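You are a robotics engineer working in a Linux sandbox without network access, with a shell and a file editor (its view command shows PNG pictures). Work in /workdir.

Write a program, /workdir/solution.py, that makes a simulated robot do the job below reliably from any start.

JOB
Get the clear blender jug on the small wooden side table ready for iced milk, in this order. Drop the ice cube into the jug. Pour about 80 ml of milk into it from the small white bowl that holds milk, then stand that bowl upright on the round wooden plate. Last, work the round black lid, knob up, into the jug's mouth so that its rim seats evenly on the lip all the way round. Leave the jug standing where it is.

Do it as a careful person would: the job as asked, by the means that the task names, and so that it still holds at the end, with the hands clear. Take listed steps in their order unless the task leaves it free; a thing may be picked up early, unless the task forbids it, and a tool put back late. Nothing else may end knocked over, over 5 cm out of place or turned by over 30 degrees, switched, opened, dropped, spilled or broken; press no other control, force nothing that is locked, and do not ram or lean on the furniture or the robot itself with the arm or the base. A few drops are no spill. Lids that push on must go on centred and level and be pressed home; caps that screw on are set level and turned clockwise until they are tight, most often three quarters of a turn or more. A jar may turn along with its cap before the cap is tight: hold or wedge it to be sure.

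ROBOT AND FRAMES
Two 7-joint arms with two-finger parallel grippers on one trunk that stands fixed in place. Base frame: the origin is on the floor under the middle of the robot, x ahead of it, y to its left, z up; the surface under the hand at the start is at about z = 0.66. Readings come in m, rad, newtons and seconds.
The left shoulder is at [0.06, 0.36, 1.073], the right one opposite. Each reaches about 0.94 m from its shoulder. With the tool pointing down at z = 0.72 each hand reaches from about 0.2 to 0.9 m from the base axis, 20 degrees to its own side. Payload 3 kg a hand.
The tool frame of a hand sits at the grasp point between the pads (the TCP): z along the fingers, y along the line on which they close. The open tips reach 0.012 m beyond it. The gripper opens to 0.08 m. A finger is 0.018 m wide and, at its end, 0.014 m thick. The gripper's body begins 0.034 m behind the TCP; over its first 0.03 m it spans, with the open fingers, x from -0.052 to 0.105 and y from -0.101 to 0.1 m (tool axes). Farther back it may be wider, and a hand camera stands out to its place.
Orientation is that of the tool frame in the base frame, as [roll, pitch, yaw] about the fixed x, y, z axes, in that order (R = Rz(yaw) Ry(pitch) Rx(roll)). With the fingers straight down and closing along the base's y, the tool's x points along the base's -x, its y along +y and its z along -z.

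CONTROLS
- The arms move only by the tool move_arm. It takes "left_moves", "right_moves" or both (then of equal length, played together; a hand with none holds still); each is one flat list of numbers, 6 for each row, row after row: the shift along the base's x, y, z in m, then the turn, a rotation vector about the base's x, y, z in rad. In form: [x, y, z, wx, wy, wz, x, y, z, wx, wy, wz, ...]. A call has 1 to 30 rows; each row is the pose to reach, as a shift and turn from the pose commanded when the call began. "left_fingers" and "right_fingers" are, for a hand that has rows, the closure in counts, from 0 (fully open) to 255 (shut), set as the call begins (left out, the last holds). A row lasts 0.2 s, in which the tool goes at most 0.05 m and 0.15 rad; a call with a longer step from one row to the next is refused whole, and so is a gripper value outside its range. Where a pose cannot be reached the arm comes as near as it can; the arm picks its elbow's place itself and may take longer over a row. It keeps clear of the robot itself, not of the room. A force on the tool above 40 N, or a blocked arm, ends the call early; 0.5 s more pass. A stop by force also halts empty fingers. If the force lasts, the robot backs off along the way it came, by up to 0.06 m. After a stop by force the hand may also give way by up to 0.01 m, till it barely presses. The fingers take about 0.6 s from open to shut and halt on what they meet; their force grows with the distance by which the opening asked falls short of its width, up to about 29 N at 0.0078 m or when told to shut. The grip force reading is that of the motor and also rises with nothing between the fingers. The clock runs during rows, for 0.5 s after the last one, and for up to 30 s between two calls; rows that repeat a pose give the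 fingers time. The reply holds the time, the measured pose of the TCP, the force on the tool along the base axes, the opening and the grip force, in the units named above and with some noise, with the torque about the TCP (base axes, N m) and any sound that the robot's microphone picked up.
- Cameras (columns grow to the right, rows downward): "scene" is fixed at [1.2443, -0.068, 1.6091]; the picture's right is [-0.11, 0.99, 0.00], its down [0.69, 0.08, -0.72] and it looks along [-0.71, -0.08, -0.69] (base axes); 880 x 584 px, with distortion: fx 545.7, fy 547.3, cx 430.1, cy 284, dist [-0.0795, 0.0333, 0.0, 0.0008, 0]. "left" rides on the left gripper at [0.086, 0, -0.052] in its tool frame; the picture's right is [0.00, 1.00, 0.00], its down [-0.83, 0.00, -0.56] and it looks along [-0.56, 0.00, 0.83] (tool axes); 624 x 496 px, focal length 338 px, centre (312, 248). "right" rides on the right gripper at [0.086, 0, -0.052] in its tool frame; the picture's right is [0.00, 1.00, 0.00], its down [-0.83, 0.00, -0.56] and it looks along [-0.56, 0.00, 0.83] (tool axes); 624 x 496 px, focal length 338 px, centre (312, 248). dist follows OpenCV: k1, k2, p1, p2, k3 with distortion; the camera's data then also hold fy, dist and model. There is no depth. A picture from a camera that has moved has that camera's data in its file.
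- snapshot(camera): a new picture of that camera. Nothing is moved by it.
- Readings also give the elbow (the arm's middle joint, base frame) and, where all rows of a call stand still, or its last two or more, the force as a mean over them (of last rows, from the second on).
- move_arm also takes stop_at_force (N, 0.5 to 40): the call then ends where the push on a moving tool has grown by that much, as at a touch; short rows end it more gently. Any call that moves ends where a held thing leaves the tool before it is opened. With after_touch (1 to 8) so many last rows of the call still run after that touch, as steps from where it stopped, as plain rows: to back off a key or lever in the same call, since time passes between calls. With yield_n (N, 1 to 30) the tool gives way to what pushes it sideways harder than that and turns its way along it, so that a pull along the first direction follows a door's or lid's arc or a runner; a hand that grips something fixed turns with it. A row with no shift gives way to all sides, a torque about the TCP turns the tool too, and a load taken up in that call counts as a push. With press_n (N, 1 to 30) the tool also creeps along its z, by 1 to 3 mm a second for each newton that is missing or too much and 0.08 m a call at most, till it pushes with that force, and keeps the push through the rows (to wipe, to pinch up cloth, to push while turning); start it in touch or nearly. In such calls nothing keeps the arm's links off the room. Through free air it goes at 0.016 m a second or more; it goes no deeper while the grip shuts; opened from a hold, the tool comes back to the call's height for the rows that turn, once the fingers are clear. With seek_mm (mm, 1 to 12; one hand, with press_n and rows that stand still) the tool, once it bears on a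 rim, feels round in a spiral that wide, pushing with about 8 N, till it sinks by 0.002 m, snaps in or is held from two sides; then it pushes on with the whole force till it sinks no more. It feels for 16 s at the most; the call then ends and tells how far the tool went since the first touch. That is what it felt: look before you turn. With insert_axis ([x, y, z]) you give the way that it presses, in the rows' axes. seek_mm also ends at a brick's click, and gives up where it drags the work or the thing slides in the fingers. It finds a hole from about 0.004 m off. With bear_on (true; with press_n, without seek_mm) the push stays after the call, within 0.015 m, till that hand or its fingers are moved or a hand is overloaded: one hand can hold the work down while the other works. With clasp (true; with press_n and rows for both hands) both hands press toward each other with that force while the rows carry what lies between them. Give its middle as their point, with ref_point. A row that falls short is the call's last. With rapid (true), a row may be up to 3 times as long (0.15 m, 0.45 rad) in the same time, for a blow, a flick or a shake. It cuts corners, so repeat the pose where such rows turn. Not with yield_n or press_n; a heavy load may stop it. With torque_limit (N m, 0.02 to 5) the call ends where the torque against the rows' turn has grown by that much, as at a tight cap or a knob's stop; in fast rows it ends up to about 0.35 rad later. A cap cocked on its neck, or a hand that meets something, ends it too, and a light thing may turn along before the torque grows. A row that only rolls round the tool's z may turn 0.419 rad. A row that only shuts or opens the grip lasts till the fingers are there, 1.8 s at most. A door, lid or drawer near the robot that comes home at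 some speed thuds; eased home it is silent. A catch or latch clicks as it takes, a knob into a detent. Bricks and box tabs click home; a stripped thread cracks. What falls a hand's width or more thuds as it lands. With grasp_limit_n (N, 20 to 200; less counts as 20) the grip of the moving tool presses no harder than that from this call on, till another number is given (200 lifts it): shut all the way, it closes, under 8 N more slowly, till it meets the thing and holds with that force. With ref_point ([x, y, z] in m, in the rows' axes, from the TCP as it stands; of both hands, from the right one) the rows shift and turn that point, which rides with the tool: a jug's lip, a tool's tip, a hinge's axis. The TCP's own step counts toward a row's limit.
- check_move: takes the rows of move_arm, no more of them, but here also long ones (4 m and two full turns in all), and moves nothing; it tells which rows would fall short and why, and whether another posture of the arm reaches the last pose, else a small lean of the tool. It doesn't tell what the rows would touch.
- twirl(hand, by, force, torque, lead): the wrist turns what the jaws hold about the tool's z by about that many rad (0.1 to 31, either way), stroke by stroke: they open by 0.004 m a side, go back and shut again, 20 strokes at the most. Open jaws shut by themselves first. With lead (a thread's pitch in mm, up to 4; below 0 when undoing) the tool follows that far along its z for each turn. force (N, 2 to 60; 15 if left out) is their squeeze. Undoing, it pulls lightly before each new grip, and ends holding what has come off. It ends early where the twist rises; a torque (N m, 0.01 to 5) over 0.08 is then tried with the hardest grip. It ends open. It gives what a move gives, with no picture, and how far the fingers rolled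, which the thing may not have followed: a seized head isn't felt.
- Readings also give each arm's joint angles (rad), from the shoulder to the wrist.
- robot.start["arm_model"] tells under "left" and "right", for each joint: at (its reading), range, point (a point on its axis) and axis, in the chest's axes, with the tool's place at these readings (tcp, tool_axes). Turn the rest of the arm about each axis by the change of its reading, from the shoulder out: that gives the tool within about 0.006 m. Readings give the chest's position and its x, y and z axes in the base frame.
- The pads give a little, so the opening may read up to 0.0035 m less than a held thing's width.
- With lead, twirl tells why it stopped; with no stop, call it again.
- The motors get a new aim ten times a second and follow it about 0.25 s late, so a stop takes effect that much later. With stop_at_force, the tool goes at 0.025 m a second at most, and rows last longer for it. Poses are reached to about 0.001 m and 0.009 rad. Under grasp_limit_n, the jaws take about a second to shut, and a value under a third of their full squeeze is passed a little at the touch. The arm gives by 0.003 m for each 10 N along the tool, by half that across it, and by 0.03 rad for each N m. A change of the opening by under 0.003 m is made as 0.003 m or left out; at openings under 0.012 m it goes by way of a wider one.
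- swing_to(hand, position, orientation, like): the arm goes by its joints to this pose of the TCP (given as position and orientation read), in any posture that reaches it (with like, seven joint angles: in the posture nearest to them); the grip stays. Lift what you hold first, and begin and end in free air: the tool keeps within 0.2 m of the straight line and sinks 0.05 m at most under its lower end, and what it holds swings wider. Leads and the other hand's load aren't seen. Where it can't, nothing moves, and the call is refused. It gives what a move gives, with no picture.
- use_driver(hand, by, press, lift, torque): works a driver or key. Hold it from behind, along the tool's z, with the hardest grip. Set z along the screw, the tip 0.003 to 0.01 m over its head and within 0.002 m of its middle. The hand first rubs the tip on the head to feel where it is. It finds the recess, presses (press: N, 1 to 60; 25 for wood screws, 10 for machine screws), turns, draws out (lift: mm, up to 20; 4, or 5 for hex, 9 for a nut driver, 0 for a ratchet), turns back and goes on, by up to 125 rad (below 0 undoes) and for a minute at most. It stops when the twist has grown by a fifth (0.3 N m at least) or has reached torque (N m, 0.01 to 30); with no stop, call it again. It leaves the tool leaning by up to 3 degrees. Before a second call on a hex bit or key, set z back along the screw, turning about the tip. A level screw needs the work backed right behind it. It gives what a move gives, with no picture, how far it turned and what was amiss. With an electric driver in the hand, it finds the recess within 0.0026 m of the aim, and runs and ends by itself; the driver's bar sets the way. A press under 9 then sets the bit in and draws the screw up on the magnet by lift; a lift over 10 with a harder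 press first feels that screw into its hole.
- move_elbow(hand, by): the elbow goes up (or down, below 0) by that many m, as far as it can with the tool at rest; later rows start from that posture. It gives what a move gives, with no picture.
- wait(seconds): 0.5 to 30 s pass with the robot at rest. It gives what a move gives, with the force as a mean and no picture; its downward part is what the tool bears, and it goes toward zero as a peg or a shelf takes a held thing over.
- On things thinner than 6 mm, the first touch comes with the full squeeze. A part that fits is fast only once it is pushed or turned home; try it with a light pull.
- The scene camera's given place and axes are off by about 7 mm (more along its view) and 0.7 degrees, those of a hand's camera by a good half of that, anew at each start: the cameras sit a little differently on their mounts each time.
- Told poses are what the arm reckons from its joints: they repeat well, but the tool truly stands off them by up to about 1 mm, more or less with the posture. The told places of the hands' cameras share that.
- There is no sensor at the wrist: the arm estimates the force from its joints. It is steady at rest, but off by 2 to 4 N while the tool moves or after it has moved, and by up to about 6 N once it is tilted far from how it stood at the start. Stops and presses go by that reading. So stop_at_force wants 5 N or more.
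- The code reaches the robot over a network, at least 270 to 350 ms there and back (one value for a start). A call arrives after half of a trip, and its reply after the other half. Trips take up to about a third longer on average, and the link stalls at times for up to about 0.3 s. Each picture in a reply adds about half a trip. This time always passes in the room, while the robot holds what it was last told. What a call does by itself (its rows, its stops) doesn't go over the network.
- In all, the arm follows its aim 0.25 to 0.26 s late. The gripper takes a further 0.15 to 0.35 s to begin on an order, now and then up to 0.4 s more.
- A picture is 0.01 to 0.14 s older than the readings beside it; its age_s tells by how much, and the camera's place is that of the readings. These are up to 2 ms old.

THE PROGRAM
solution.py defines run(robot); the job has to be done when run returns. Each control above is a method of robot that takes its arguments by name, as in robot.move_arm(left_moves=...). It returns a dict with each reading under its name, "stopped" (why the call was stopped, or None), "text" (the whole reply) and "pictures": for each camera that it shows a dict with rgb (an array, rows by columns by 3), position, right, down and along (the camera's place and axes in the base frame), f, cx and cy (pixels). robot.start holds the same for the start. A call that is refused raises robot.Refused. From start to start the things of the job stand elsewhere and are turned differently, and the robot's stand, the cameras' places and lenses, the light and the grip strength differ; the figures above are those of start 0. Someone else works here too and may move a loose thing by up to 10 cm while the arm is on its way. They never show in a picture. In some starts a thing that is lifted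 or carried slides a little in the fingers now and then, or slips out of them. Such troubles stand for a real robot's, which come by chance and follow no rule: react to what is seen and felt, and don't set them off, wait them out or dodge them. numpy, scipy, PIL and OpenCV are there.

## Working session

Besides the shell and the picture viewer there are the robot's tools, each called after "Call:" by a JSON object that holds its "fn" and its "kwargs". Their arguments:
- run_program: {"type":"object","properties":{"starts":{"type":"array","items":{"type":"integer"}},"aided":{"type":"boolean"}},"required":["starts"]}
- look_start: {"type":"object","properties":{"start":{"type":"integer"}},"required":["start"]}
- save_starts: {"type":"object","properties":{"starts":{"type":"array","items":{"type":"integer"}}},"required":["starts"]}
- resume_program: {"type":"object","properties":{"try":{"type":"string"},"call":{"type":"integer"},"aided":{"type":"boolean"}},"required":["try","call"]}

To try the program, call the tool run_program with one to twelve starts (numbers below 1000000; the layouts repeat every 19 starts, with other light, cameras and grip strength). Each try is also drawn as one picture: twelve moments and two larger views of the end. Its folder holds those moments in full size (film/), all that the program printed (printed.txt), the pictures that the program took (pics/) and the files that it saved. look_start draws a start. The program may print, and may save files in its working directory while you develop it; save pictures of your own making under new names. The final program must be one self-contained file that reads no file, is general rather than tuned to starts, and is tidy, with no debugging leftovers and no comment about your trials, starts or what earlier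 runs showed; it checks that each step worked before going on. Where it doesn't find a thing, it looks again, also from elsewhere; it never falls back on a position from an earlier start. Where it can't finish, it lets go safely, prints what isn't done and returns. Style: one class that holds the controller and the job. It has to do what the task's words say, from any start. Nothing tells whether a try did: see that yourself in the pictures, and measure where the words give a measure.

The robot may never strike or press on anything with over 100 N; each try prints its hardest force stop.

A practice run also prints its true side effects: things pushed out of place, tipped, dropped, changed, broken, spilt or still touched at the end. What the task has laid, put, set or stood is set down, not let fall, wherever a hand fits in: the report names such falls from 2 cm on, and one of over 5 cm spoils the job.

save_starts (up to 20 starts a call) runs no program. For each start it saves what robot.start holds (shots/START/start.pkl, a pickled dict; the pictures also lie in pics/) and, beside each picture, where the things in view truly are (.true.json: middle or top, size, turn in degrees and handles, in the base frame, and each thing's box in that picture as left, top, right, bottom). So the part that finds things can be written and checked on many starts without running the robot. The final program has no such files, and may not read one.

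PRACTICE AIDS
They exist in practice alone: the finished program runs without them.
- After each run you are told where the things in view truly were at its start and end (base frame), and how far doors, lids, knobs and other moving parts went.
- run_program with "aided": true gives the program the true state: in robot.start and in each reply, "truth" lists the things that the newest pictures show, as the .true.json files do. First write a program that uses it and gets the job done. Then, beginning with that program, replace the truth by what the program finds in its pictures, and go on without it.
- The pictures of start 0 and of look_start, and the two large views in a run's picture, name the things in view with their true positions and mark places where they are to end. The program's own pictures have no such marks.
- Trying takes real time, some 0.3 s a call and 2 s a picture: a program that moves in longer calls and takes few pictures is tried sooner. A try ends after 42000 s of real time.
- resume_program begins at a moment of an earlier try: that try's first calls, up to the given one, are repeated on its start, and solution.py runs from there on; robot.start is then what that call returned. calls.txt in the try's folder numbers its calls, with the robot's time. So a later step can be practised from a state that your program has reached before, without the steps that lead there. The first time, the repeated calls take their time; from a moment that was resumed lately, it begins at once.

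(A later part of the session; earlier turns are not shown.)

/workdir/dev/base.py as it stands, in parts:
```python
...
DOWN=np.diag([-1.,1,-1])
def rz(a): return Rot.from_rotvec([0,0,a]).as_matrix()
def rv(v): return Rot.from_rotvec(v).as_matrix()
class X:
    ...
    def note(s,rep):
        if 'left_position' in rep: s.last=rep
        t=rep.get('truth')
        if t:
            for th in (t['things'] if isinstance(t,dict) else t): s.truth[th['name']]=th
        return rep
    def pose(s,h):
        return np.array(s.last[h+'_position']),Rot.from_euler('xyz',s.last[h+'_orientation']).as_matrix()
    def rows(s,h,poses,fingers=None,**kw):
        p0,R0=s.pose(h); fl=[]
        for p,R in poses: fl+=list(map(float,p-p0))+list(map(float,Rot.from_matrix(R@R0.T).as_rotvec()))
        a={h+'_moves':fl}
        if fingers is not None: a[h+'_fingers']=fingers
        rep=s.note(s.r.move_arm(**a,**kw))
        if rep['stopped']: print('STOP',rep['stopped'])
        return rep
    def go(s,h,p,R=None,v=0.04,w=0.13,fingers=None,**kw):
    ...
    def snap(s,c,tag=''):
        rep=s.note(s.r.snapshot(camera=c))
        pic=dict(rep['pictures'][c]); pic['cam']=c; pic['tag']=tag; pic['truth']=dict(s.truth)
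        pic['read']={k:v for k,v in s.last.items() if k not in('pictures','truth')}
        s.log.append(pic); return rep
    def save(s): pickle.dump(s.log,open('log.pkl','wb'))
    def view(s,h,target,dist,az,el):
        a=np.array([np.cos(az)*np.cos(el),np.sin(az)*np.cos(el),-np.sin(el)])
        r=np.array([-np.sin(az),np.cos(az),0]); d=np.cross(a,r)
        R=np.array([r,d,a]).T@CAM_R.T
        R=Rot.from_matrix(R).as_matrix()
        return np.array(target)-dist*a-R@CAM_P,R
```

```bash
cd /workdir; ls runs/002_start0 runs/002_start0/pics; head -c 1800 runs/002_start0/printed.txt; cat runs/002_start0/calls.txt | cut -c1-150; cat > dev/mont.py <<'EOF'
import sys,pickle,cv2,numpy as np
def mont(ims,out,cols=3,w=624):
    ims=[cv2.resize(i,(w,int(w*i.shape[0]/i.shape[1])),interpolation=cv2.INTER_AREA if w<i.shape[1] else cv2.INTER_CUBIC) for i in ims]
    h=max(i.shape[0] for i in ims); ims=[np.pad(i,((0,h-i.shape[0]),(0,0),(0,0))) for i in ims]
    while len(ims)%cols: ims.append(ims[0]*0)
    cv2.imwrite(out,np.vstack([np.hstack(ims[i:i+cols]) for i in range(0,len(ims),cols)])[:,:,::-1])
if __name__=='__main__':
    L=pickle.load(open(sys.argv[1]+'/log.pkl','rb'))
    idx=eval(sys.argv[2]) if len(sys.argv)>2 else range(len(L))
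    ims=[]
    for i in idx:
        im=np.ascontiguousarray(L[i]['rgb']).copy(); cv2.putText(im,f"{i} {L[i].get('tag','')}",(5,22),0,0.7,(255,255,0),2); ims.append(im)
    mont(ims,'/workdir/v/a.png',int(sys.argv[3]) if len(sys.argv)>3 else 3,int(sys.argv[4]) if len(sys.argv)>4 else 624)
EOF
python3 dev/mont.py runs/002_start0 "range(1,7)"
```

```text
runs/002_start0:
calls.txt
film
film.png
log.pkl
pics
printed.txt
solution.py

runs/002_start0/pics:
000_left.json
000_left.png
000_right.json
000_right.png
000_scene.json
000_scene.png
002_left.json
002_left.png
004_left.json
004_left.png
007_left.json
007_left.png
010_right.json
010_right.png
012_right.json
012_right.png
016_right.json
016_right.png
019_right.json
019_right.png
020_scene.json
020_scene.png
[{'name': 'ice cube', 'centre': [0.576, -0.34, 0.674], 'size': [0.03, 0.03, 0.028], 'yaw': 16.0, 'tilt': 0, 'foot_top_z': [0.66, 0.688]}, {'name': 'blender jug', 'centre': [0.41, -0.051, 0.763], 'size': [0.19, 0.136, 0.205], 'yaw': -17.0, 'tilt': 0, 'foot_top_z': [0.66, 0.865], 'handles': [[0.489, -0.076, 0.787]]}, {'name': 'wine bowl', 'centre': [0.709, 0.147, 0.687], 'size': [0.104, 0.104, 0.053], 'yaw': -43.0, 'tilt': 0, 'foot_top_z': [0.66, 0.713]}, {'name': 'wooden plate', 'centre': [0.735, -0.315, 0.669], 'size': [0.22, 0.22, 0.018], 'yaw': -10.0, 'tilt': 0, 'foot_top_z': [0.66, 0.678]}, {'name': 'blender lid', 'centre': [0.465, -0.352, 0.679], 'size': [0.148, 0.144, 0.039], 'yaw': 86.0, 'tilt': 0, 'foot_top_z': [0.66, 0.699], 'handles': [[0.465, -0.352, 0.693]]}]
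go left [0.723 0.147 0.85 ] err [0.     0.     0.0008] [-0.005  0.001 -0.003] F [0.1, -2.1, 0.7] q [0.243, 1.037, 0.061, 0.974, 0.068, 1.539, 0.265] t 2.5
clock: 2.5
left_position: [0.7227, 0.147, 0.8513]
left_orientation: [-3.136, -0.424, 3.136]
left_contact_force: [0.1, -2.1, 0.7]
left_ft_torque: [0.23, 0.08, 0.11]
left_width: 0.08
left_grasp_force: 0.0
left_joint angles: [0.243, 1.037, 0.061, 0.974, 0.068, 1.539, 0.265]
left_elbow: [0.3628, 0.2801, 1.1628]
right_position: [0.4838, -0.3632, 1.2056]
right_orientation: [3.141, 0.002, -3.141]
right_contact_force: [-2.6, 1.7, -0.5]
right_ft_torque: [-0.21, -0.31, 0.03]
right_width: 0.08
right_grasp_force: 0.1
right_joint angles: [0.024, -0.428, -0.026, 2.164, -0.01, 1.403, 0.002]
right_elbow: [0.0039, -0.363, 1.3951]
left joints allow a turn about the tool's z of: [4.189, -1.92]
chest position: [-0.0004, -0.0003, 1.073]
chest axes: [[1.0, 0.0, 0.0003], [0.0, 1.0, 0.0002], [-0.0003, -0.0002, 1.0]] dict_keys(['stopped', 'text', 'clock', 'left_position', 'lef1 2.5 s move_arm
2 2.9 s snapshot
3 4.7 s move_arm
4 5.0 s snapshot
5 6.7 s move_arm
6 7.0 s snapshot
7 10.2 s move_arm
8 10.6 s snapshot
9 13.0 s move_arm
10 13.3 s snapshot
11 15.7 s move_arm
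12 18.6 s move_arm
13 18.9 s snapshot
14 21.6 s move_arm
15 22.0 s snapshot
16 22.5 s snapshot
17 23.1 s check_move
```

View /workdir/v/a.png

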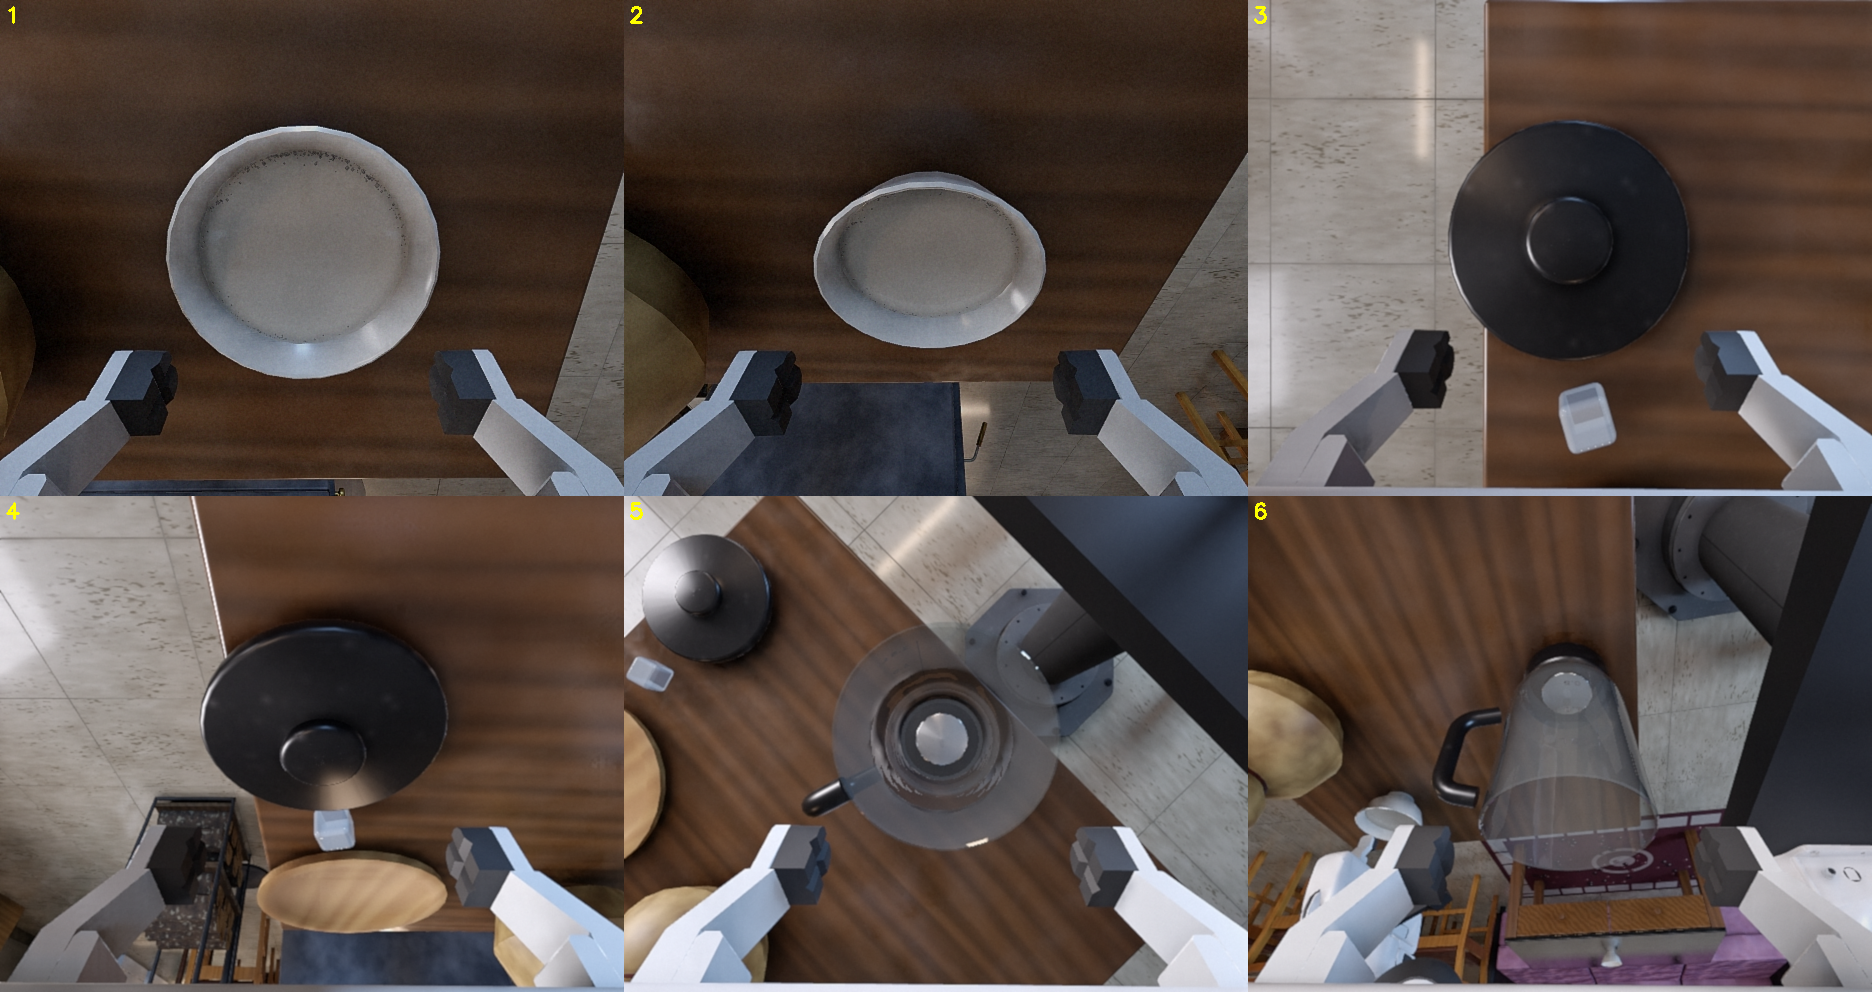

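```bash
cd /workdir/dev; cat > e2.py <<'EOF'
def run(robot):
    x=X(robot)
    d=np.radians
    b=np.array(x.truth['wine bowl']['centre']); l=np.array(x.truth['blender lid']['centre']); pl=np.array(x.truth['wooden plate']['centre'])
    j=x.truth['blender jug']; jc=np.array(j['centre'])-0.025*np.array([np.cos(d(j['yaw'])),np.sin(d(j['yaw'])),0])
    up=np.array([0,0,0.2])
    p,R=x.view('left',b,0.19,d(-70),d(0)); x.go('left',p+up,R); x.go('left',p,R); x.snap('left','bowl'); x.go('left',p+up,R)
    p,R=x.view('left',jc,0.26,d(-107),d(0)); x.go('left',p+up,R); x.go('left',p,R); x.snap('left','jug'); x.go('left',p+up,R)
    p,R=x.view('right',l,0.2,d(70),d(0)); x.go('right',p+up,R); x.go('right',p,R); x.snap('right','lid'); x.go('right',p+up,R)
    p,R=x.view('right',pl,0.24,d(70),d(0)); x.go('right',p+up,R); x.go('right',p,R); x.snap('right','plate'); x.snap('scene'); x.go('right',p+up,R)
    t=np.array([0.55,0.05,1.05])
    x.go('left',t,DOWN)
    p,R=x.view('right',t+[0,0,0.06],0.32,d(90),d(0)); x.go('right',p,R); x.snap('right','hand')
    x.go('left',t,rz(d(-90))@DOWN); x.snap('right','hand')
    p,R=x.view('right',t,0.22,d(90),d(0)); x.go('right',p,R); x.snap('right','hand')
    x.save()
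EOF
cat base.py e2.py > ../solution.py
```

```text
(no output)
```

Call:
{"fn": "run_program", "kwargs": {"starts": [0], "aided": true}}

```text
start 0: the program ran to its end; ended at 46 s after 24 calls; force stops 0; side effects: none; picture: runs/003_start0/film.png
truly, at the start (base frame, m): ice cube middle [0.576, -0.34, 0.674], turned 16.0 degrees; blender jug middle [0.41, -0.051, 0.763], turned -17.0 degrees; wine bowl middle [0.709, 0.147, 0.687], turned -43.0 degrees; wooden plate middle [0.735, -0.315, 0.669], turned -10.0 degrees; blender lid middle [0.465, -0.352, 0.679], turned 86.0 degrees
truly, at the end (base frame, m): ice cube middle [0.576, -0.34, 0.674], turned 16.0 degrees; blender jug middle [0.41, -0.051, 0.763], turned -17.0 degrees; wine bowl middle [0.709, 0.147, 0.687], turned -43.0 degrees; wooden plate middle [0.735, -0.315, 0.669], turned -10.0 degrees; blender lid middle [0.465, -0.352, 0.679], turned 86.0 degrees; bottle gourd middle [0.75, -0.064, 0.765], turned 90.0 degrees
0.3, -0.2, 3.7] q [-0.045, 0.387, 0.075, 2.059, 1.384, 0.878, -2.269] t 3.1
go left [0.675 0.24  0.729] err [-0.0002 -0.0001 -0.0007] [-0.003  0.001  0.   ] F [-1.9, -0.3, 2.7] q [-0.073, 0.853, 0.112, 1.854, 1.56, 0.817, -2.604] t 5.2
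go left [0.675 0.24  0.929] err [ 0.      0.0002 -0.0011] [0.002 0.005 0.002] F [-0.6, 0.2, 1.0] q [-0.038, 0.387, 0.068, 2.061, 1.384, 0.873, -2.264] t 7.7
go left [0.435 0.118 1.005] err [-0.0003  0.0001  0.0006] [ 0.    -0.01   0.004] F [-0.5, -0.8, 1.0] q [0.066, -0.131, 0.187, 2.52, 1.133, 1.182, -2.328] t 10.2
go left [0.435 0.118 0.805] err [ 0.0006 -0.0003  0.0001] [-0.004  0.    -0.004] F [-1.2, 0.1, 2.5] q [0.084, 0.422, 0.202, 2.419, 1.302, 0.942, -2.756] t 12.2
go left [0.435 0.118 1.005] err [-0.0004  0.     -0.0001] [0.006 0.009 0.003] F [-1.2, -1.1, 1.2] q [0.058, -0.122, 0.192, 2.513, 1.124, 1.19, -2.311] t 14.6
go right [ 0.428 -0.454  0.921] err [ 0.0002 -0.0005  0.0002] [ 0.006 -0.001  0.   ] F [-0.5, 0.6, 0.8] q [0.895, -0.614, -1.566, 2.691, 0.468, 0.791, -2.187] t 18.1
go right [ 0.428 -0.454  0.721] err [-0.0002  0.0009 -0.0002] [-0.006  0.003  0.001] F [-0.3, 1.5, 0.8] q [1.513, -0.991, -2.307, 2.513, 0.304, 0.44, -2.407] t 20.3
go right [ 0.428 -0.454  0.921] err [ 0.0001 -0.0001  0.0007] [-0.    -0.002 -0.001] F [-0.6, 1.7, 0.2] q [0.89, -0.613, -1.559, 2.693, 0.469, 0.787, -2.187] t 23.7
go right [ 0.684 -0.455  0.911] err [-0.0005 -0.0022 -0.0004] [-0.001 -0.003 -0.003] F [-0.2, 2.1, 0.7] q [1.88, -0.88, -2.11, 1.93, 0.363, 0.768, -1.913] t 26.8
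go right [ 0.684 -0.455  0.711] err [ 0.0002  0.0016 -0.0003] [0.001 0.006 0.003] F [-1.1, 1.8, -0.4] q [2.068, -1.264, -2.33, 1.728, 0.264, 0.641, -2.082] t 29.4
go right [ 0.684 -0.455  0.911] err [0.0006 0.0004 0.0007] [-0.002 -0.    -0.001] F [0.6, 2.8, 0.2] q [1.883, -0.876, -2.108, 1.932, 0.363, 0.764, -1.908] t 32.6
go left [0.55 0.05 1.05] err [ 0.0002 -0.0001 -0.0001] [-0.004  0.003 -0.002] F [-0.7, -0.4, 1.6] q [0.005, 0.138, 0.579, 1.977, -0.08, 1.052, 0.618] t 36.7
go right [ 0.55  -0.179  1.152] err [-0.0002 -0.0004  0.0004] [-0.004  0.002 -0.002] F [1.4, 1.0, 0.4] q [1.417, -0.55, -1.166, 2.269, 0.557, 0.906, -1.634] t 39.5
go left [0.55 0.05 1.05] err [ 0.0003 -0.0001  0.0002] [-0.003 -0.006 -0.005] F [-0.1, -1.2, 1.5] q [-0.075, 0.14, 0.663, 1.984, -0.099, 1.042, -0.944] t 43.6
go right [ 0.55  -0.079  1.092] err [-0.0005  0.0001 -0.0003] [-0.001  0.002 -0.   ] F [1.0, 2.0, 1.4] q [1.822, -0.442, -1.389, 2.281, 0.766, 0.686, -1.752] t 45.8
```

```bash
cd /workdir; python3 dev/mont.py runs/003_start0 "[0,1,2,3,5,6]"
```

```text
(no output)
```

View /workdir/v/a.png

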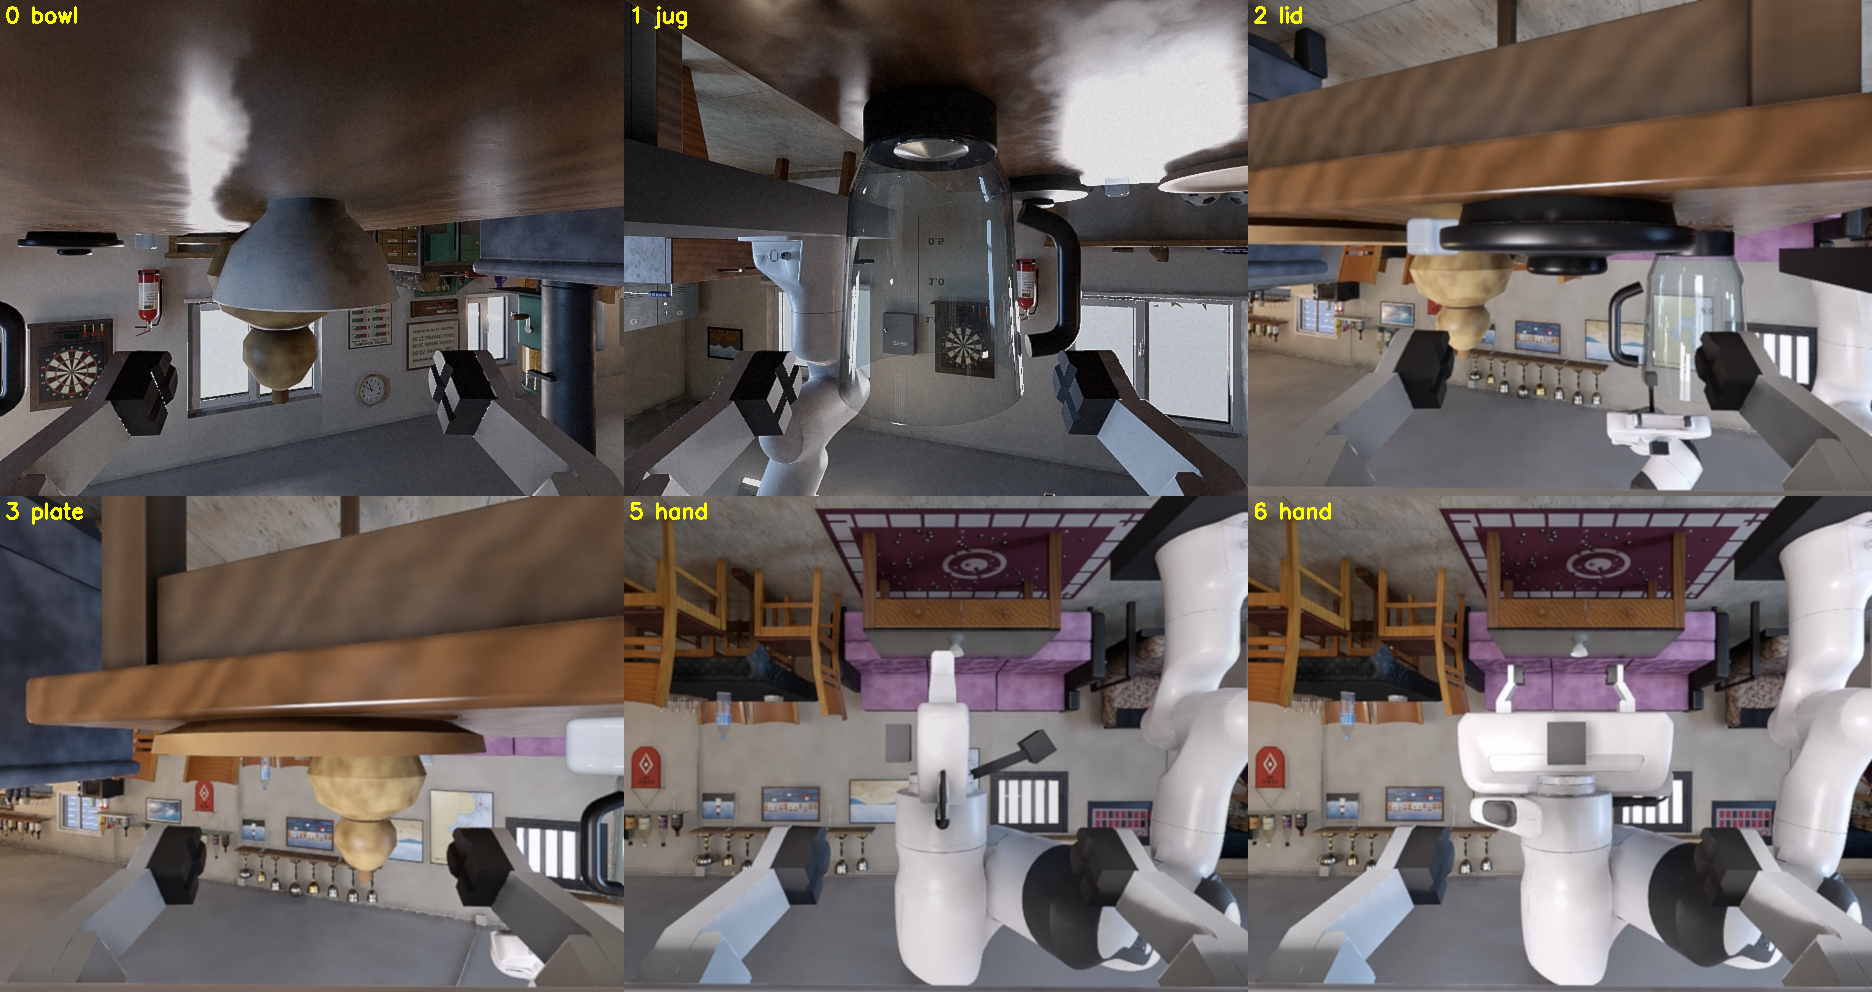

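```bash
cd /workdir; cat > dev/prof.py <<'EOF'
import pickle,cv2,numpy as np
L=pickle.load(open('runs/003_start0/log.pkl','rb'))
def rect(p,c,u0,v0,W,H,S,gam=0.6,z0=-5):
    d=np.dot(np.array(c)-p['position'],p['along']); k=p['f']/d/1000
    xs=np.arange(-W*S,W*S)/S; zs=H-np.arange((H-z0)*S)/S
    X,Z=np.meshgrid(xs,zs)
    im=cv2.remap(p['rgb'],(u0+X*k).astype('f'),(v0+Z*k).astype('f'),cv2.INTER_CUBIC)
    im=(255*(im/255)**gam).astype('u1'); o=im.copy()
    for x in range(-W//10*10,W,10): cv2.line(o,((x+W)*S,0),((x+W)*S,9999),(0,255,0),1); cv2.putText(im,str(x),((x+W)*S,12),0,0.4,(255,255,0))
    for z in range(0,H,10): cv2.line(o,(0,(H-z)*S),(9999,(H-z)*S),(0,255,0),1); cv2.putText(im,str(z),(0,(H-z)*S),0,0.4,(255,255,0))
    print(d,k)
    return cv2.addWeighted(im,0.75,o,0.25,0)
a=rect(L[0],[0.709,0.147,0.687],301.5,202,60,60,8)
b=rect(L[2],[0.465,-0.352,0.679],320,204,80,45,6,0.45)
c=rect(L[1],[0.386,-0.044,0.763],308,115,90,215,4)
ab=np.vstack([a,b]); ab=np.pad(ab,((0,c.shape[0]-ab.shape[0]),(0,0),(0,0)))
cv2.imwrite('v/a.png',np.hstack([ab,c])[:,:,::-1])
EOF
python3 dev/prof.py
```

```text
0.19019261 1.7766200274553252
0.19908635999999996 1.697253392949673
0.25999640999999996 1.2996333295525122
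```

View /workdir/v/a.png

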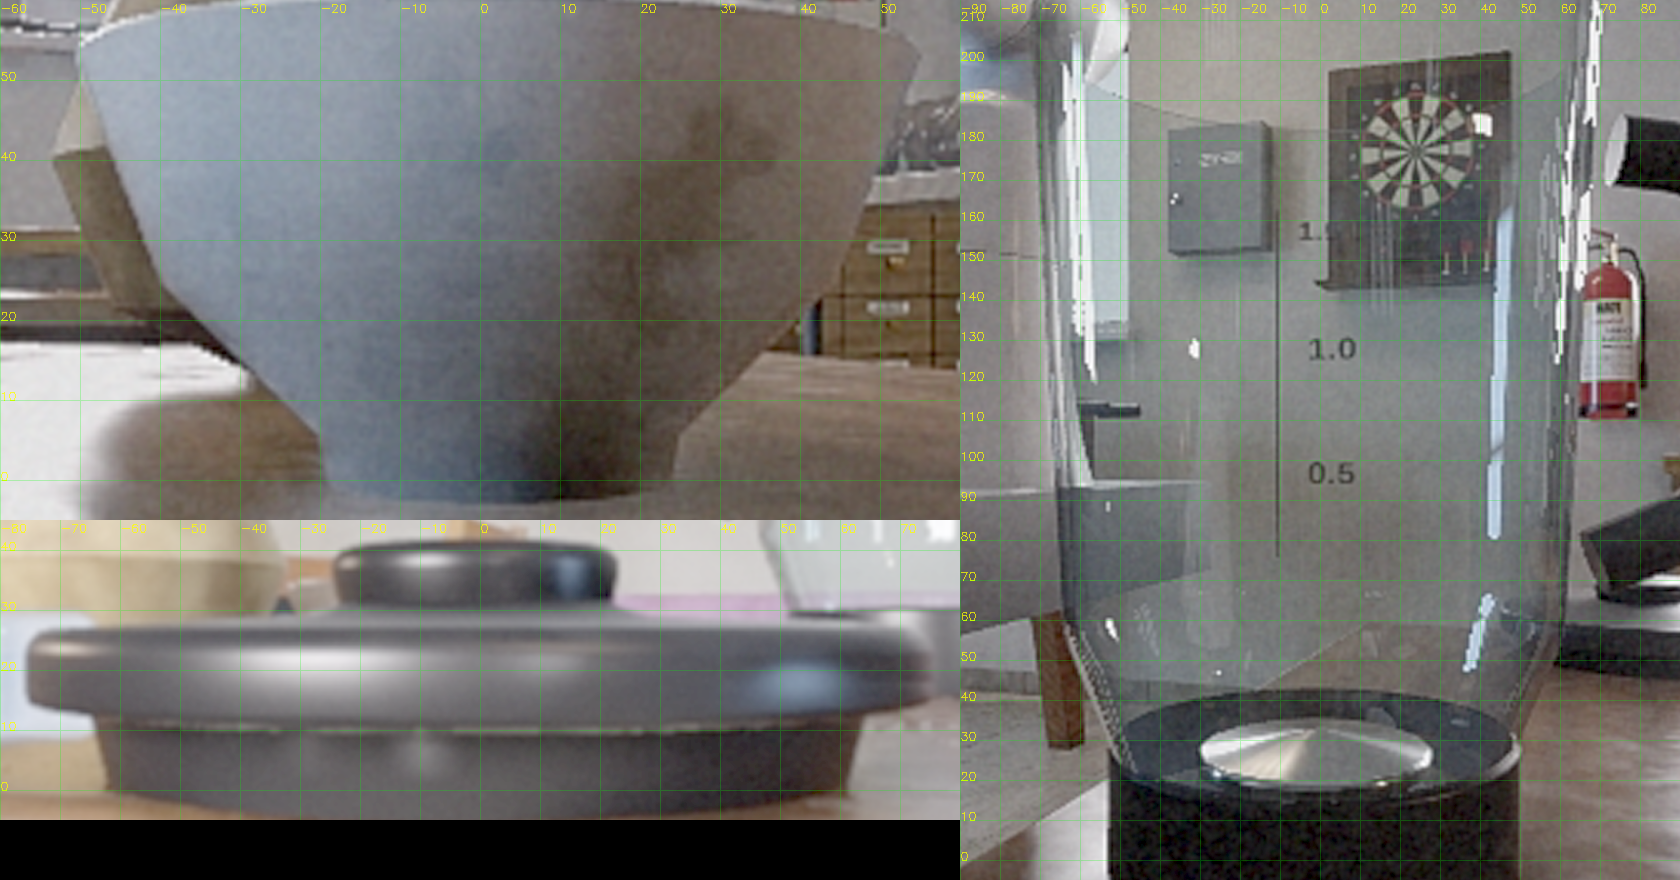

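```bash
cd /workdir/dev; cat > e3.py <<'EOF'
def run(robot):
    x=X(robot)
    d=np.radians
    b=np.array(x.truth['wine bowl']['centre']); b[2]=0.713
    j=x.truth['blender jug']; jc=np.array(j['centre'])-0.025*np.array([np.cos(d(j['yaw'])),np.sin(d(j['yaw'])),0]); jc[2]=0.865
    Z=np.array([0,0,1.]); Y=np.array([0,1.,0])
    R=rv([d(-20),0,0])@DOWN
    p=b+0.0505*Y+R[:,2]*0.004
    def st(tag):
        l=x.last; print(tag,'w',l['left_width'],l['left_grasp_force'],'F',l['left_contact_force'],l['left_ft_torque'],x.truth['wine bowl'],[k for k in l if 'sound' in k or 'heard' in k])
    x.go('left',p-R[:,2]*0.1,R,fingers=175); x.snap('left','pre')
    x.go('left',p-R[:,2]*0.03,R); x.snap('left','pre')
    x.go('left',p,R,v=0.01); st('at')
    x.go('left',p,R,fingers=255); x.snap('left','shut'); st('shut')
    x.go('left',p+Z*0.03,R,v=0.006); x.snap('left','lift'); st('lift')
    x.go('left',p+Z*0.23,R,v=0.015); st('up')
    lip=b-0.052*Y
    off=p-lip
    L=jc+Z*0.075+Y*0.005
    x.go('left',L+off,R,v=0.015); x.snap('left','over'); st('over')
    x.go('right',*x.view('right',jc+Z*0.02,0.3,d(60),d(50))); x.snap('right','0')
    def at(a):
        T=rv([d(a),0,0]); return L-Z*0.05*min(1,a/60)+T@off,T@R
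    for a in (20,25,30,35,40,45,50,55,60,70,85):
        x.rows('left',[at(k) for k in np.linspace(0,a,int(a/3.5)+2)[1:]])
        x.snap('right','t%d'%a); x.snap('left','t%d'%a)
        rep=x.note(robot.wait(seconds=5)); st('tilt %d'%a); print(x.pose('left')[0],x.last['left_orientation'], rep['text'][:60])
        x.snap('right','w%d'%a); x.snap('left','w%d'%a)
        x.rows('left',[at(k) for k in np.linspace(a,0,int(a/3.5)+2)[1:]])
        x.snap('right','u%d'%a); x.snap('left','u%d'%a); st('back')
    x.go('right',[0.45,-0.35,1.1],DOWN)
    x.go('left',p+Z*0.23,R,v=0.03); x.go('left',p+Z*0.01,R,v=0.02); x.go('left',p-Z*0.004,R,v=0.002,stop_at_force=5); st('down')
    x.go('left',x.pose('left')[0],R,fingers=175); x.go('left',p-R[:,2]*0.1,R); x.snap('left','after'); st('after')
    x.go('right',*x.view('right',jc,0.15,d(45),d(90))); x.snap('right','jug')
    x.save()
EOF
cat base.py e3.py > ../solution.py
```

```text
(no output)
```

Call:
{"fn": "run_program", "kwargs": {"starts": [0], "aided": true}}

```text
start 0: the program crashed; ended at 145 s after 87 calls; force stops 0; side effects: cunca tipped; spilled 5 ml or g; cunca is still touched; something was spilt; picture: runs/004_start0/film.png
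truly, at the start (base frame, m): ice cube middle [0.576, -0.34, 0.674], turned 16.0 degrees; blender jug middle [0.41, -0.051, 0.763], turned -17.0 degrees; wine bowl middle [0.709, 0.147, 0.687], turned -43.0 degrees; wooden plate middle [0.735, -0.315, 0.669], turned -10.0 degrees; blender lid middle [0.465, -0.352, 0.679], turned 86.0 degrees
truly, at the end (base frame, m): ice cube middle [0.576, -0.34, 0.674], turned 16.0 degrees; blender jug middle [0.41, -0.051, 0.763], turned -17.0 degrees; wine bowl middle [0.389, 0.019, 0.921], turned -25.0 degrees; wooden plate middle [0.735, -0.315, 0.669], turned -10.0 degrees; blender lid middle [0.465, -0.352, 0.679], turned 86.0 degrees; bottle gourd middle [0.75, -0.064, 0.765], turned 90.0 degrees
 0.27] {'name': 'wine bowl', 'centre': [0.389, 0.015, 0.912], 'size': [0.104, 0.104, 0.053], 'yaw': -36.0, 'tilt': 3, 'foot_top_z': [0.881, 0.943]} []
tilt 45 w 0.0054 29.4 F [1.6, -0.8, -1.7] [0.09, 0.17, 0.03] {'name': 'wine bowl', 'centre': [0.388, 0.019, 0.922], 'size': [0.104, 0.104, 0.053], 'yaw': -25.0, 'tilt': 45, 'foot_top_z': [0.852, 0.993]} []
[0.3863 0.036  0.9722] [2.714, -0.002, -3.138] clock: 107.8
left_position: [0.3863, 0.036, 0.9722]
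left_ori
back w 0.0054 28.9 F [0.3, 0.5, -0.7] [-0.24, 0.09, 0.24] {'name': 'wine bowl', 'centre': [0.388, 0.015, 0.912], 'size': [0.104, 0.104, 0.053], 'yaw': -36.0, 'tilt': 3, 'foot_top_z': [0.882, 0.942]} []
tilt 50 w 0.0054 29.3 F [1.7, 0.1, -2.0] [0.16, 0.2, -0.01] {'name': 'wine bowl', 'centre': [0.389, 0.018, 0.921], 'size': [0.104, 0.104, 0.053], 'yaw': -25.0, 'tilt': 46, 'foot_top_z': [0.85, 0.992]} []
[0.3867 0.0344 0.9714] [2.698, -0.002, -3.142] clock: 124.1
left_position: [0.3867, 0.0344, 0.9714]
left_or
back w 0.0054 28.8 F [-0.2, -0.5, -0.5] [-0.08, 0.05, 0.31] {'name': 'wine bowl', 'centre': [0.388, 0.015, 0.913], 'size': [0.104, 0.104, 0.053], 'yaw': -36.0, 'tilt': 4, 'foot_top_z': [0.882, 0.944]} []
tilt 55 w 0.0054 29.2 F [1.5, -0.2, -1.4] [-0.01, 0.09, -0.03] {'name': 'wine bowl', 'centre': [0.389, 0.019, 0.921], 'size': [0.104, 0.104, 0.053], 'yaw': -25.0, 'tilt': 45, 'foot_top_z': [0.851, 0.992]} []
[0.3861 0.0357 0.9716] [2.709, 0.007, 3.142] clock: 141.0
left_position: [0.3861, 0.0357, 0.9716]
left_or
back w 0.0054 28.8 F [1.4, -0.3, -1.3] [-0.01, 0.08, -0.03] {'name': 'wine bowl', 'centre': [0.389, 0.019, 0.921], 'size': [0.104, 0.104, 0.053], 'yaw': -25.0, 'tilt': 45, 'foot_top_z': [0.851, 0.992]} []
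Traceback (most recent call last):
  File "solution.py", line 77, in run
    x.rows('left',[at(k) for k in np.linspace(0,a,int(a/3.5)+2)[1:]])
    ~~~~~~^^^^^^^^^^^^^^^^^^^^^^^^^^^^^^^^^^^^^^^^^^^^^^^^^^^^^^^^^^^
  File "solution.py", line 25, in rows
    rep=s.note(s.r.move_arm(**a,**kw))
               ~~~~~~~~~~~~^^^^^^^^^^
Refused: row 1 steps farther than a row can; nothing moved
```

```bash
cd /workdir; sed -e "s/{'name': 'wine bowl', //; s/'size': [^]]*], //; s/'foot_top_z.*//" runs/004_start0/printed.txt | grep -v '^left_' | cut -c1-200 | head -52; ls runs/004_start0/pics | grep png | tr '\n' ' '
```

```text
go left [0.709 0.23  0.803] err [0.0008 0.0001 0.0004] [0.    0.002 0.004] F [0.5, 0.3, 3.1] q [0.023, 0.719, 0.134, 1.77, 0.429, 0.66, -0.215] t 2.9
go left [0.709 0.206 0.737] err [-0.0006  0.0003  0.0004] [-0.002 -0.003 -0.002] F [1.4, -0.2, 2.0] q [0.047, 0.869, 0.155, 1.707, 0.438, 0.56, -0.229] t 4.7
go left [0.709 0.196 0.709] err [-0.0005  0.0002 -0.0004] [-0.002 -0.002 -0.002] F [0.2, -0.6, 1.6] q [0.063, 0.942, 0.161, 1.662, 0.438, 0.529, -0.225] t 6.9
at w 0.0253 0.1 F [0.2, -0.6, 1.6] [0.02, 0.06, 0.29] 'centre': [0.709, 0.147, 0.687], 'yaw': -43.0, 'tilt': 0, 
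go left [0.709 0.196 0.709] err [ 0.001  -0.0011  0.0004] [-0.004  0.    -0.004] F [0.0, -2.4, 3.9] q [0.065, 0.944, 0.159, 1.651, 0.436, 0.539, -0.222] t 8.5
shut w 0.0061 28.6 F [0.0, -2.4, 3.9] [-0.21, -0.07, 0.21] 'centre': [0.711, 0.147, 0.687], 'yaw': -40.0, 'tilt': 2, 
go left [0.709 0.196 0.739] err [-0.0011  0.0006 -0.0002] [ 0.006  0.005 -0.002] F [0.8, -1.1, -1.5] q [0.072, 0.869, 0.148, 1.698, 0.426, 0.571, -0.195] t 10.9
lift w 0.0061 29.1 F [0.8, -1.1, -1.5] [-0.04, 0.15, 0.18] 'centre': [0.709, 0.149, 0.715], 'yaw': -40.0, 'tilt': 2, 
go left [0.709 0.196 0.939] err [ 0.0004  0.0004 -0.0004] [-0.002  0.003  0.008] F [-0.1, -0.5, -2.1] q [0.065, 0.489, 0.129, 1.77, 0.38, 0.859, -0.061] t 15.1
up w 0.0061 29.0 F [-0.1, -0.5, -2.1] [-0.03, 0.03, 0.17] 'centre': [0.711, 0.149, 0.916], 'yaw': -40.0, 'tilt': 2, 
go left [0.386 0.062 0.936] err [-0.0005 -0.0001  0.0001] [-0.001  0.    -0.   ] F [0.0, -0.1, -1.9] q [0.33, -0.152, 0.408, 2.677, 0.744, 0.473, 0.093] t 20.7
over w 0.0061 29.1 F [0.0, -0.1, -1.9] [0.01, 0.09, 0.2] 'centre': [0.387, 0.015, 0.913], 'yaw': -40.0, 'tilt': 2, 
go right [ 0.335 -0.132  1.072] err [-0.0007  0.0002  0.0006] [-0.004 -0.002  0.005] F [-0.9, 0.2, 1.5] q [0.501, -0.67, 0.169, 2.705, 0.166, 1.012, -0.496] t 23.9
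tilt 20 w 0.0061 28.0 F [0.7, -0.1, -2.7] [0.08, 0.13, 0.17] 'centre': [0.388, 0.02, 0.916], 'yaw': -38.0, 'tilt': 20, 
[0.3864 0.0568 0.9541] [-3.14, 0.002, 3.138] clock: 33.4
back w 0.0061 29.6 F [-0.9, 0.0, -0.8] [0.03, 0.03, 0.25] 'centre': [0.388, 0.015, 0.913], 'yaw': -40.0, 'tilt': 2, 
tilt 25 w 0.0061 29.2 F [2.0, 0.4, -1.6] [-0.05, 0.21, 0.16] 'centre': [0.388, 0.022, 0.918], 'yaw': -37.0, 'tilt': 25, 
[0.3865 0.055  0.9591] [3.06, 0.002, 3.14] clock: 47.0
back w 0.0061 29.1 F [-0.4, -0.8, -0.2] [0.1, 0.02, 0.29] 'centre': [0.388, 0.015, 0.913], 'yaw': -40.0, 'tilt': 2, 
tilt 30 w 0.0061 29.0 F [2.4, -1.4, -1.1] [0.19, 0.4, 0.07] 'centre': [0.388, 0.021, 0.919], 'yaw': -35.0, 'tilt': 30, 
[0.3863 0.0503 0.9625] [2.971, -0.004, 3.141] clock: 61.3
back w 0.0061 29.1 F [-1.0, -0.3, -1.5] [-0.07, -0.02, 0.28] 'centre': [0.387, 0.015, 0.913], 'yaw': -40.0, 'tilt': 2, 
tilt 35 w 0.0061 28.5 F [2.6, -2.0, -1.9] [0.3, 0.24, -0.03] 'centre': [0.387, 0.02, 0.921], 'yaw': -34.0, 'tilt': 35, 
[0.3853 0.046  0.9667] [2.881, 0.002, 3.135] clock: 76.5
back w 0.0054 29.2 F [-0.5, 0.9, -0.1] [-0.22, -0.03, 0.24] 'centre': [0.389, 0.015, 0.913], 'yaw': -36.0, 'tilt': 3, 
tilt 40 w 0.0054 29.0 F [1.2, -1.3, -1.8] [0.29, 0.25, 0.16] 'centre': [0.387, 0.02, 0.92], 'yaw': -28.0, 'tilt': 40, 
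[0.3855 0.041  0.9689] [2.792, -0.003, 3.138] clock: 92.0
back w 0.0054 29.0 F [-0.2, 0.3, -0.8] [-0.03, 0.09, 0.27] 'centre': [0.389, 0.015, 0.912], 'yaw': -36.0, 'tilt': 3, 
tilt 45 w 0.0054 29.4 F [1.6, -0.8, -1.7] [0.09, 0.17, 0.03] 'centre': [0.388, 0.019, 0.922], 'yaw': -25.0, 'tilt': 45, 
[0.3863 0.036  0.9722] [2.714, -0.002, -3.138] clock: 107.8
back w 0.0054 28.9 F [0.3, 0.5, -0.7] [-0.24, 0.09, 0.24] 'centre': [0.388, 0.015, 0.912], 'yaw': -36.0, 'tilt': 3, 
tilt 50 w 0.0054 29.3 F [1.7, 0.1, -2.0] [0.16, 0.2, -0.01] 'centre': [0.389, 0.018, 0.921], 'yaw': -25.0, 'tilt': 46, 
[0.3867 0.0344 0.9714] [2.698, -0.002, -3.142] clock: 124.1
back w 0.0054 28.8 F [-0.2, -0.5, -0.5] [-0.08, 0.05, 0.31] 'centre': [0.388, 0.015, 0.913], 'yaw': -36.0, 'tilt': 4, 
tilt 55 w 0.0054 29.2 F [1.5, -0.2, -1.4] [-0.01, 0.09, -0.03] 'centre': [0.389, 0.019, 0.921], 'yaw': -25.0, 'tilt': 45, 
[0.3861 0.0357 0.9716] [2.709, 0.007, 3.142] clock: 141.0
back w 0.0054 28.8 F [1.4, -0.3, -1.3] [-0.01, 0.08, -0.03] 'centre': [0.389, 0.019, 0.921], 'yaw': -25.0, 'tilt': 45, 
Traceback (most recent call last):
  File "solution.py", line 77, in run
    x.rows('left',[at(k) for k in np.linspace(0,a,int(a/3.5)+2)[1:]])
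    ~~~~~~^^^^^^^^^^^^^^^^^^^^^^^^^^^^^^^^^^^^^^^^^^^^^^^^^^^^^^^^^^^
  File "solution.py", line 25, in rows
    rep=s.note(s.r.move_arm(**a,**kw))
               ~~~~~~~~~~~~^^^^^^^^^^
000_left.png 000_right.png 000_scene.png 002_left.png 004_left.png 008_left.png 011_left.png 015_left.png 017_right.png 020_right.png 021_left.png 024_right.png 025_left.png 027_right.png 028_left.png 031_right.png 032_left.png 035_right.png 036_left.png 038_right.png 039_left.png 042_right.png 043_left.png 046_right.png 047_left.png 049_right.png 050_left.png 053_right.png 054_left.png 057_right.png 058_left.png 060_right.png 061_left.png 064_right.png 065_left.png 068_right.png 069_left.png 071_right.png 072_left.png 075_right.png 076_left.png 079_right.png 080_left.png 082_right.png 083_left.png 086_right.png 087_left.png 090_right.png 091_left.png 093_right.png 094_left.png 097_right.png 098_left.png 101_right.png 102_left.png 104_right.png 105_left.png 
```

View /workdir/runs/004_start0/film.png

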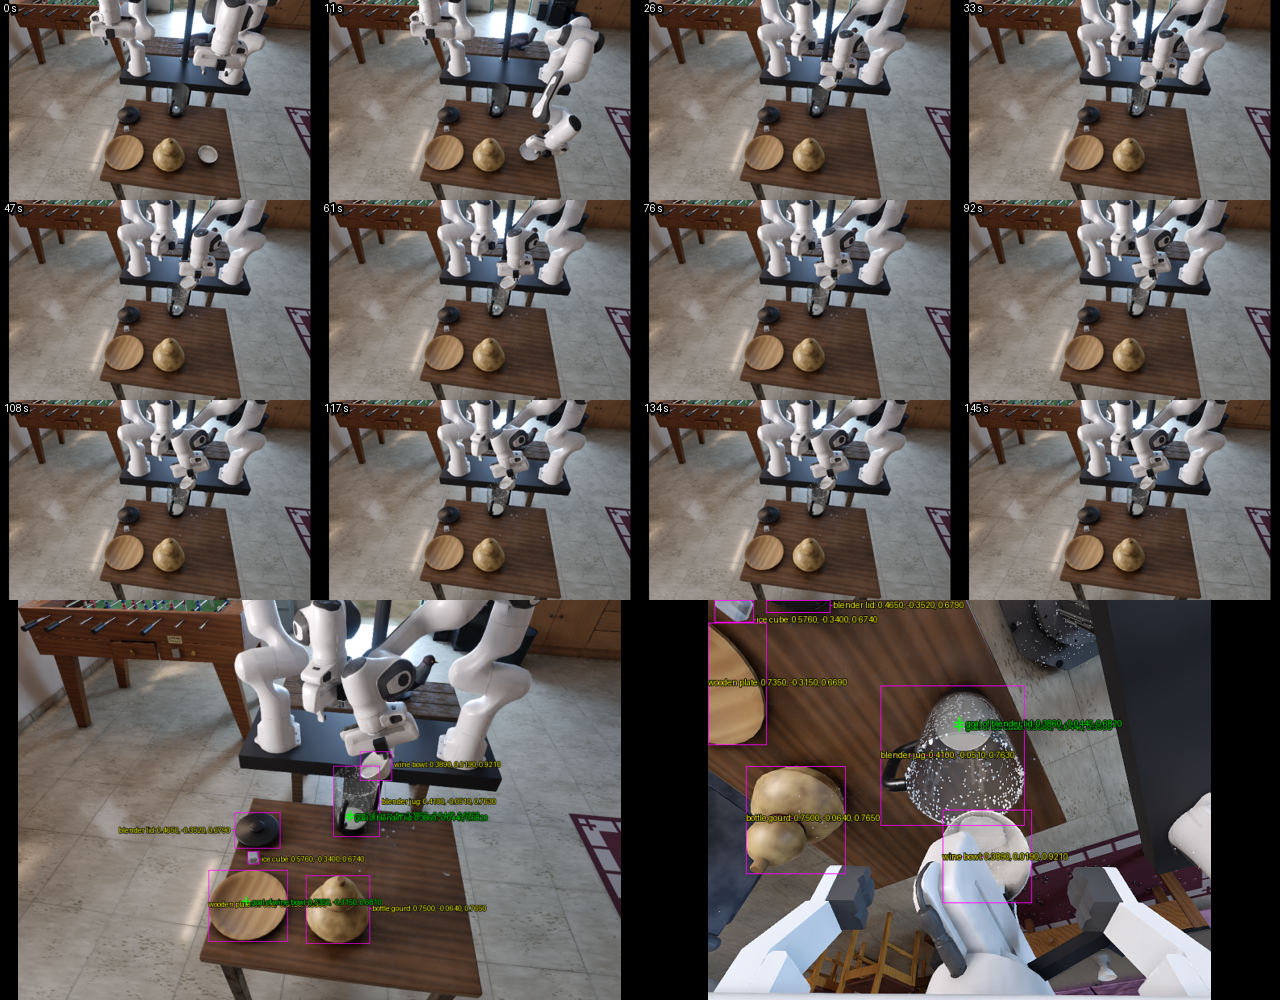

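```bash
cd /workdir; cat > dev/mp.py <<'EOF'
import sys,cv2,glob
sys.path.insert(0,'/workdir/dev')
from mont import mont
ims=[]
for n in sys.argv[2].split(','):
    f=glob.glob(f'{sys.argv[1]}/pics/{int(n):03d}_*.png')[0]
    im=cv2.imread(f)[:,:,::-1].copy(); cv2.putText(im,n,(5,22),0,0.7,(255,255,0),2); ims.append(im)
mont(ims,'/workdir/v/a.png',int(sys.argv[3]) if len(sys.argv)>3 else 3,int(sys.argv[4]) if len(sys.argv)>4 else 624)
EOF
python3 dev/mp.py runs/004_start0 17,20,24,31,35,53,15,21,54
```

```text
(no output)
```

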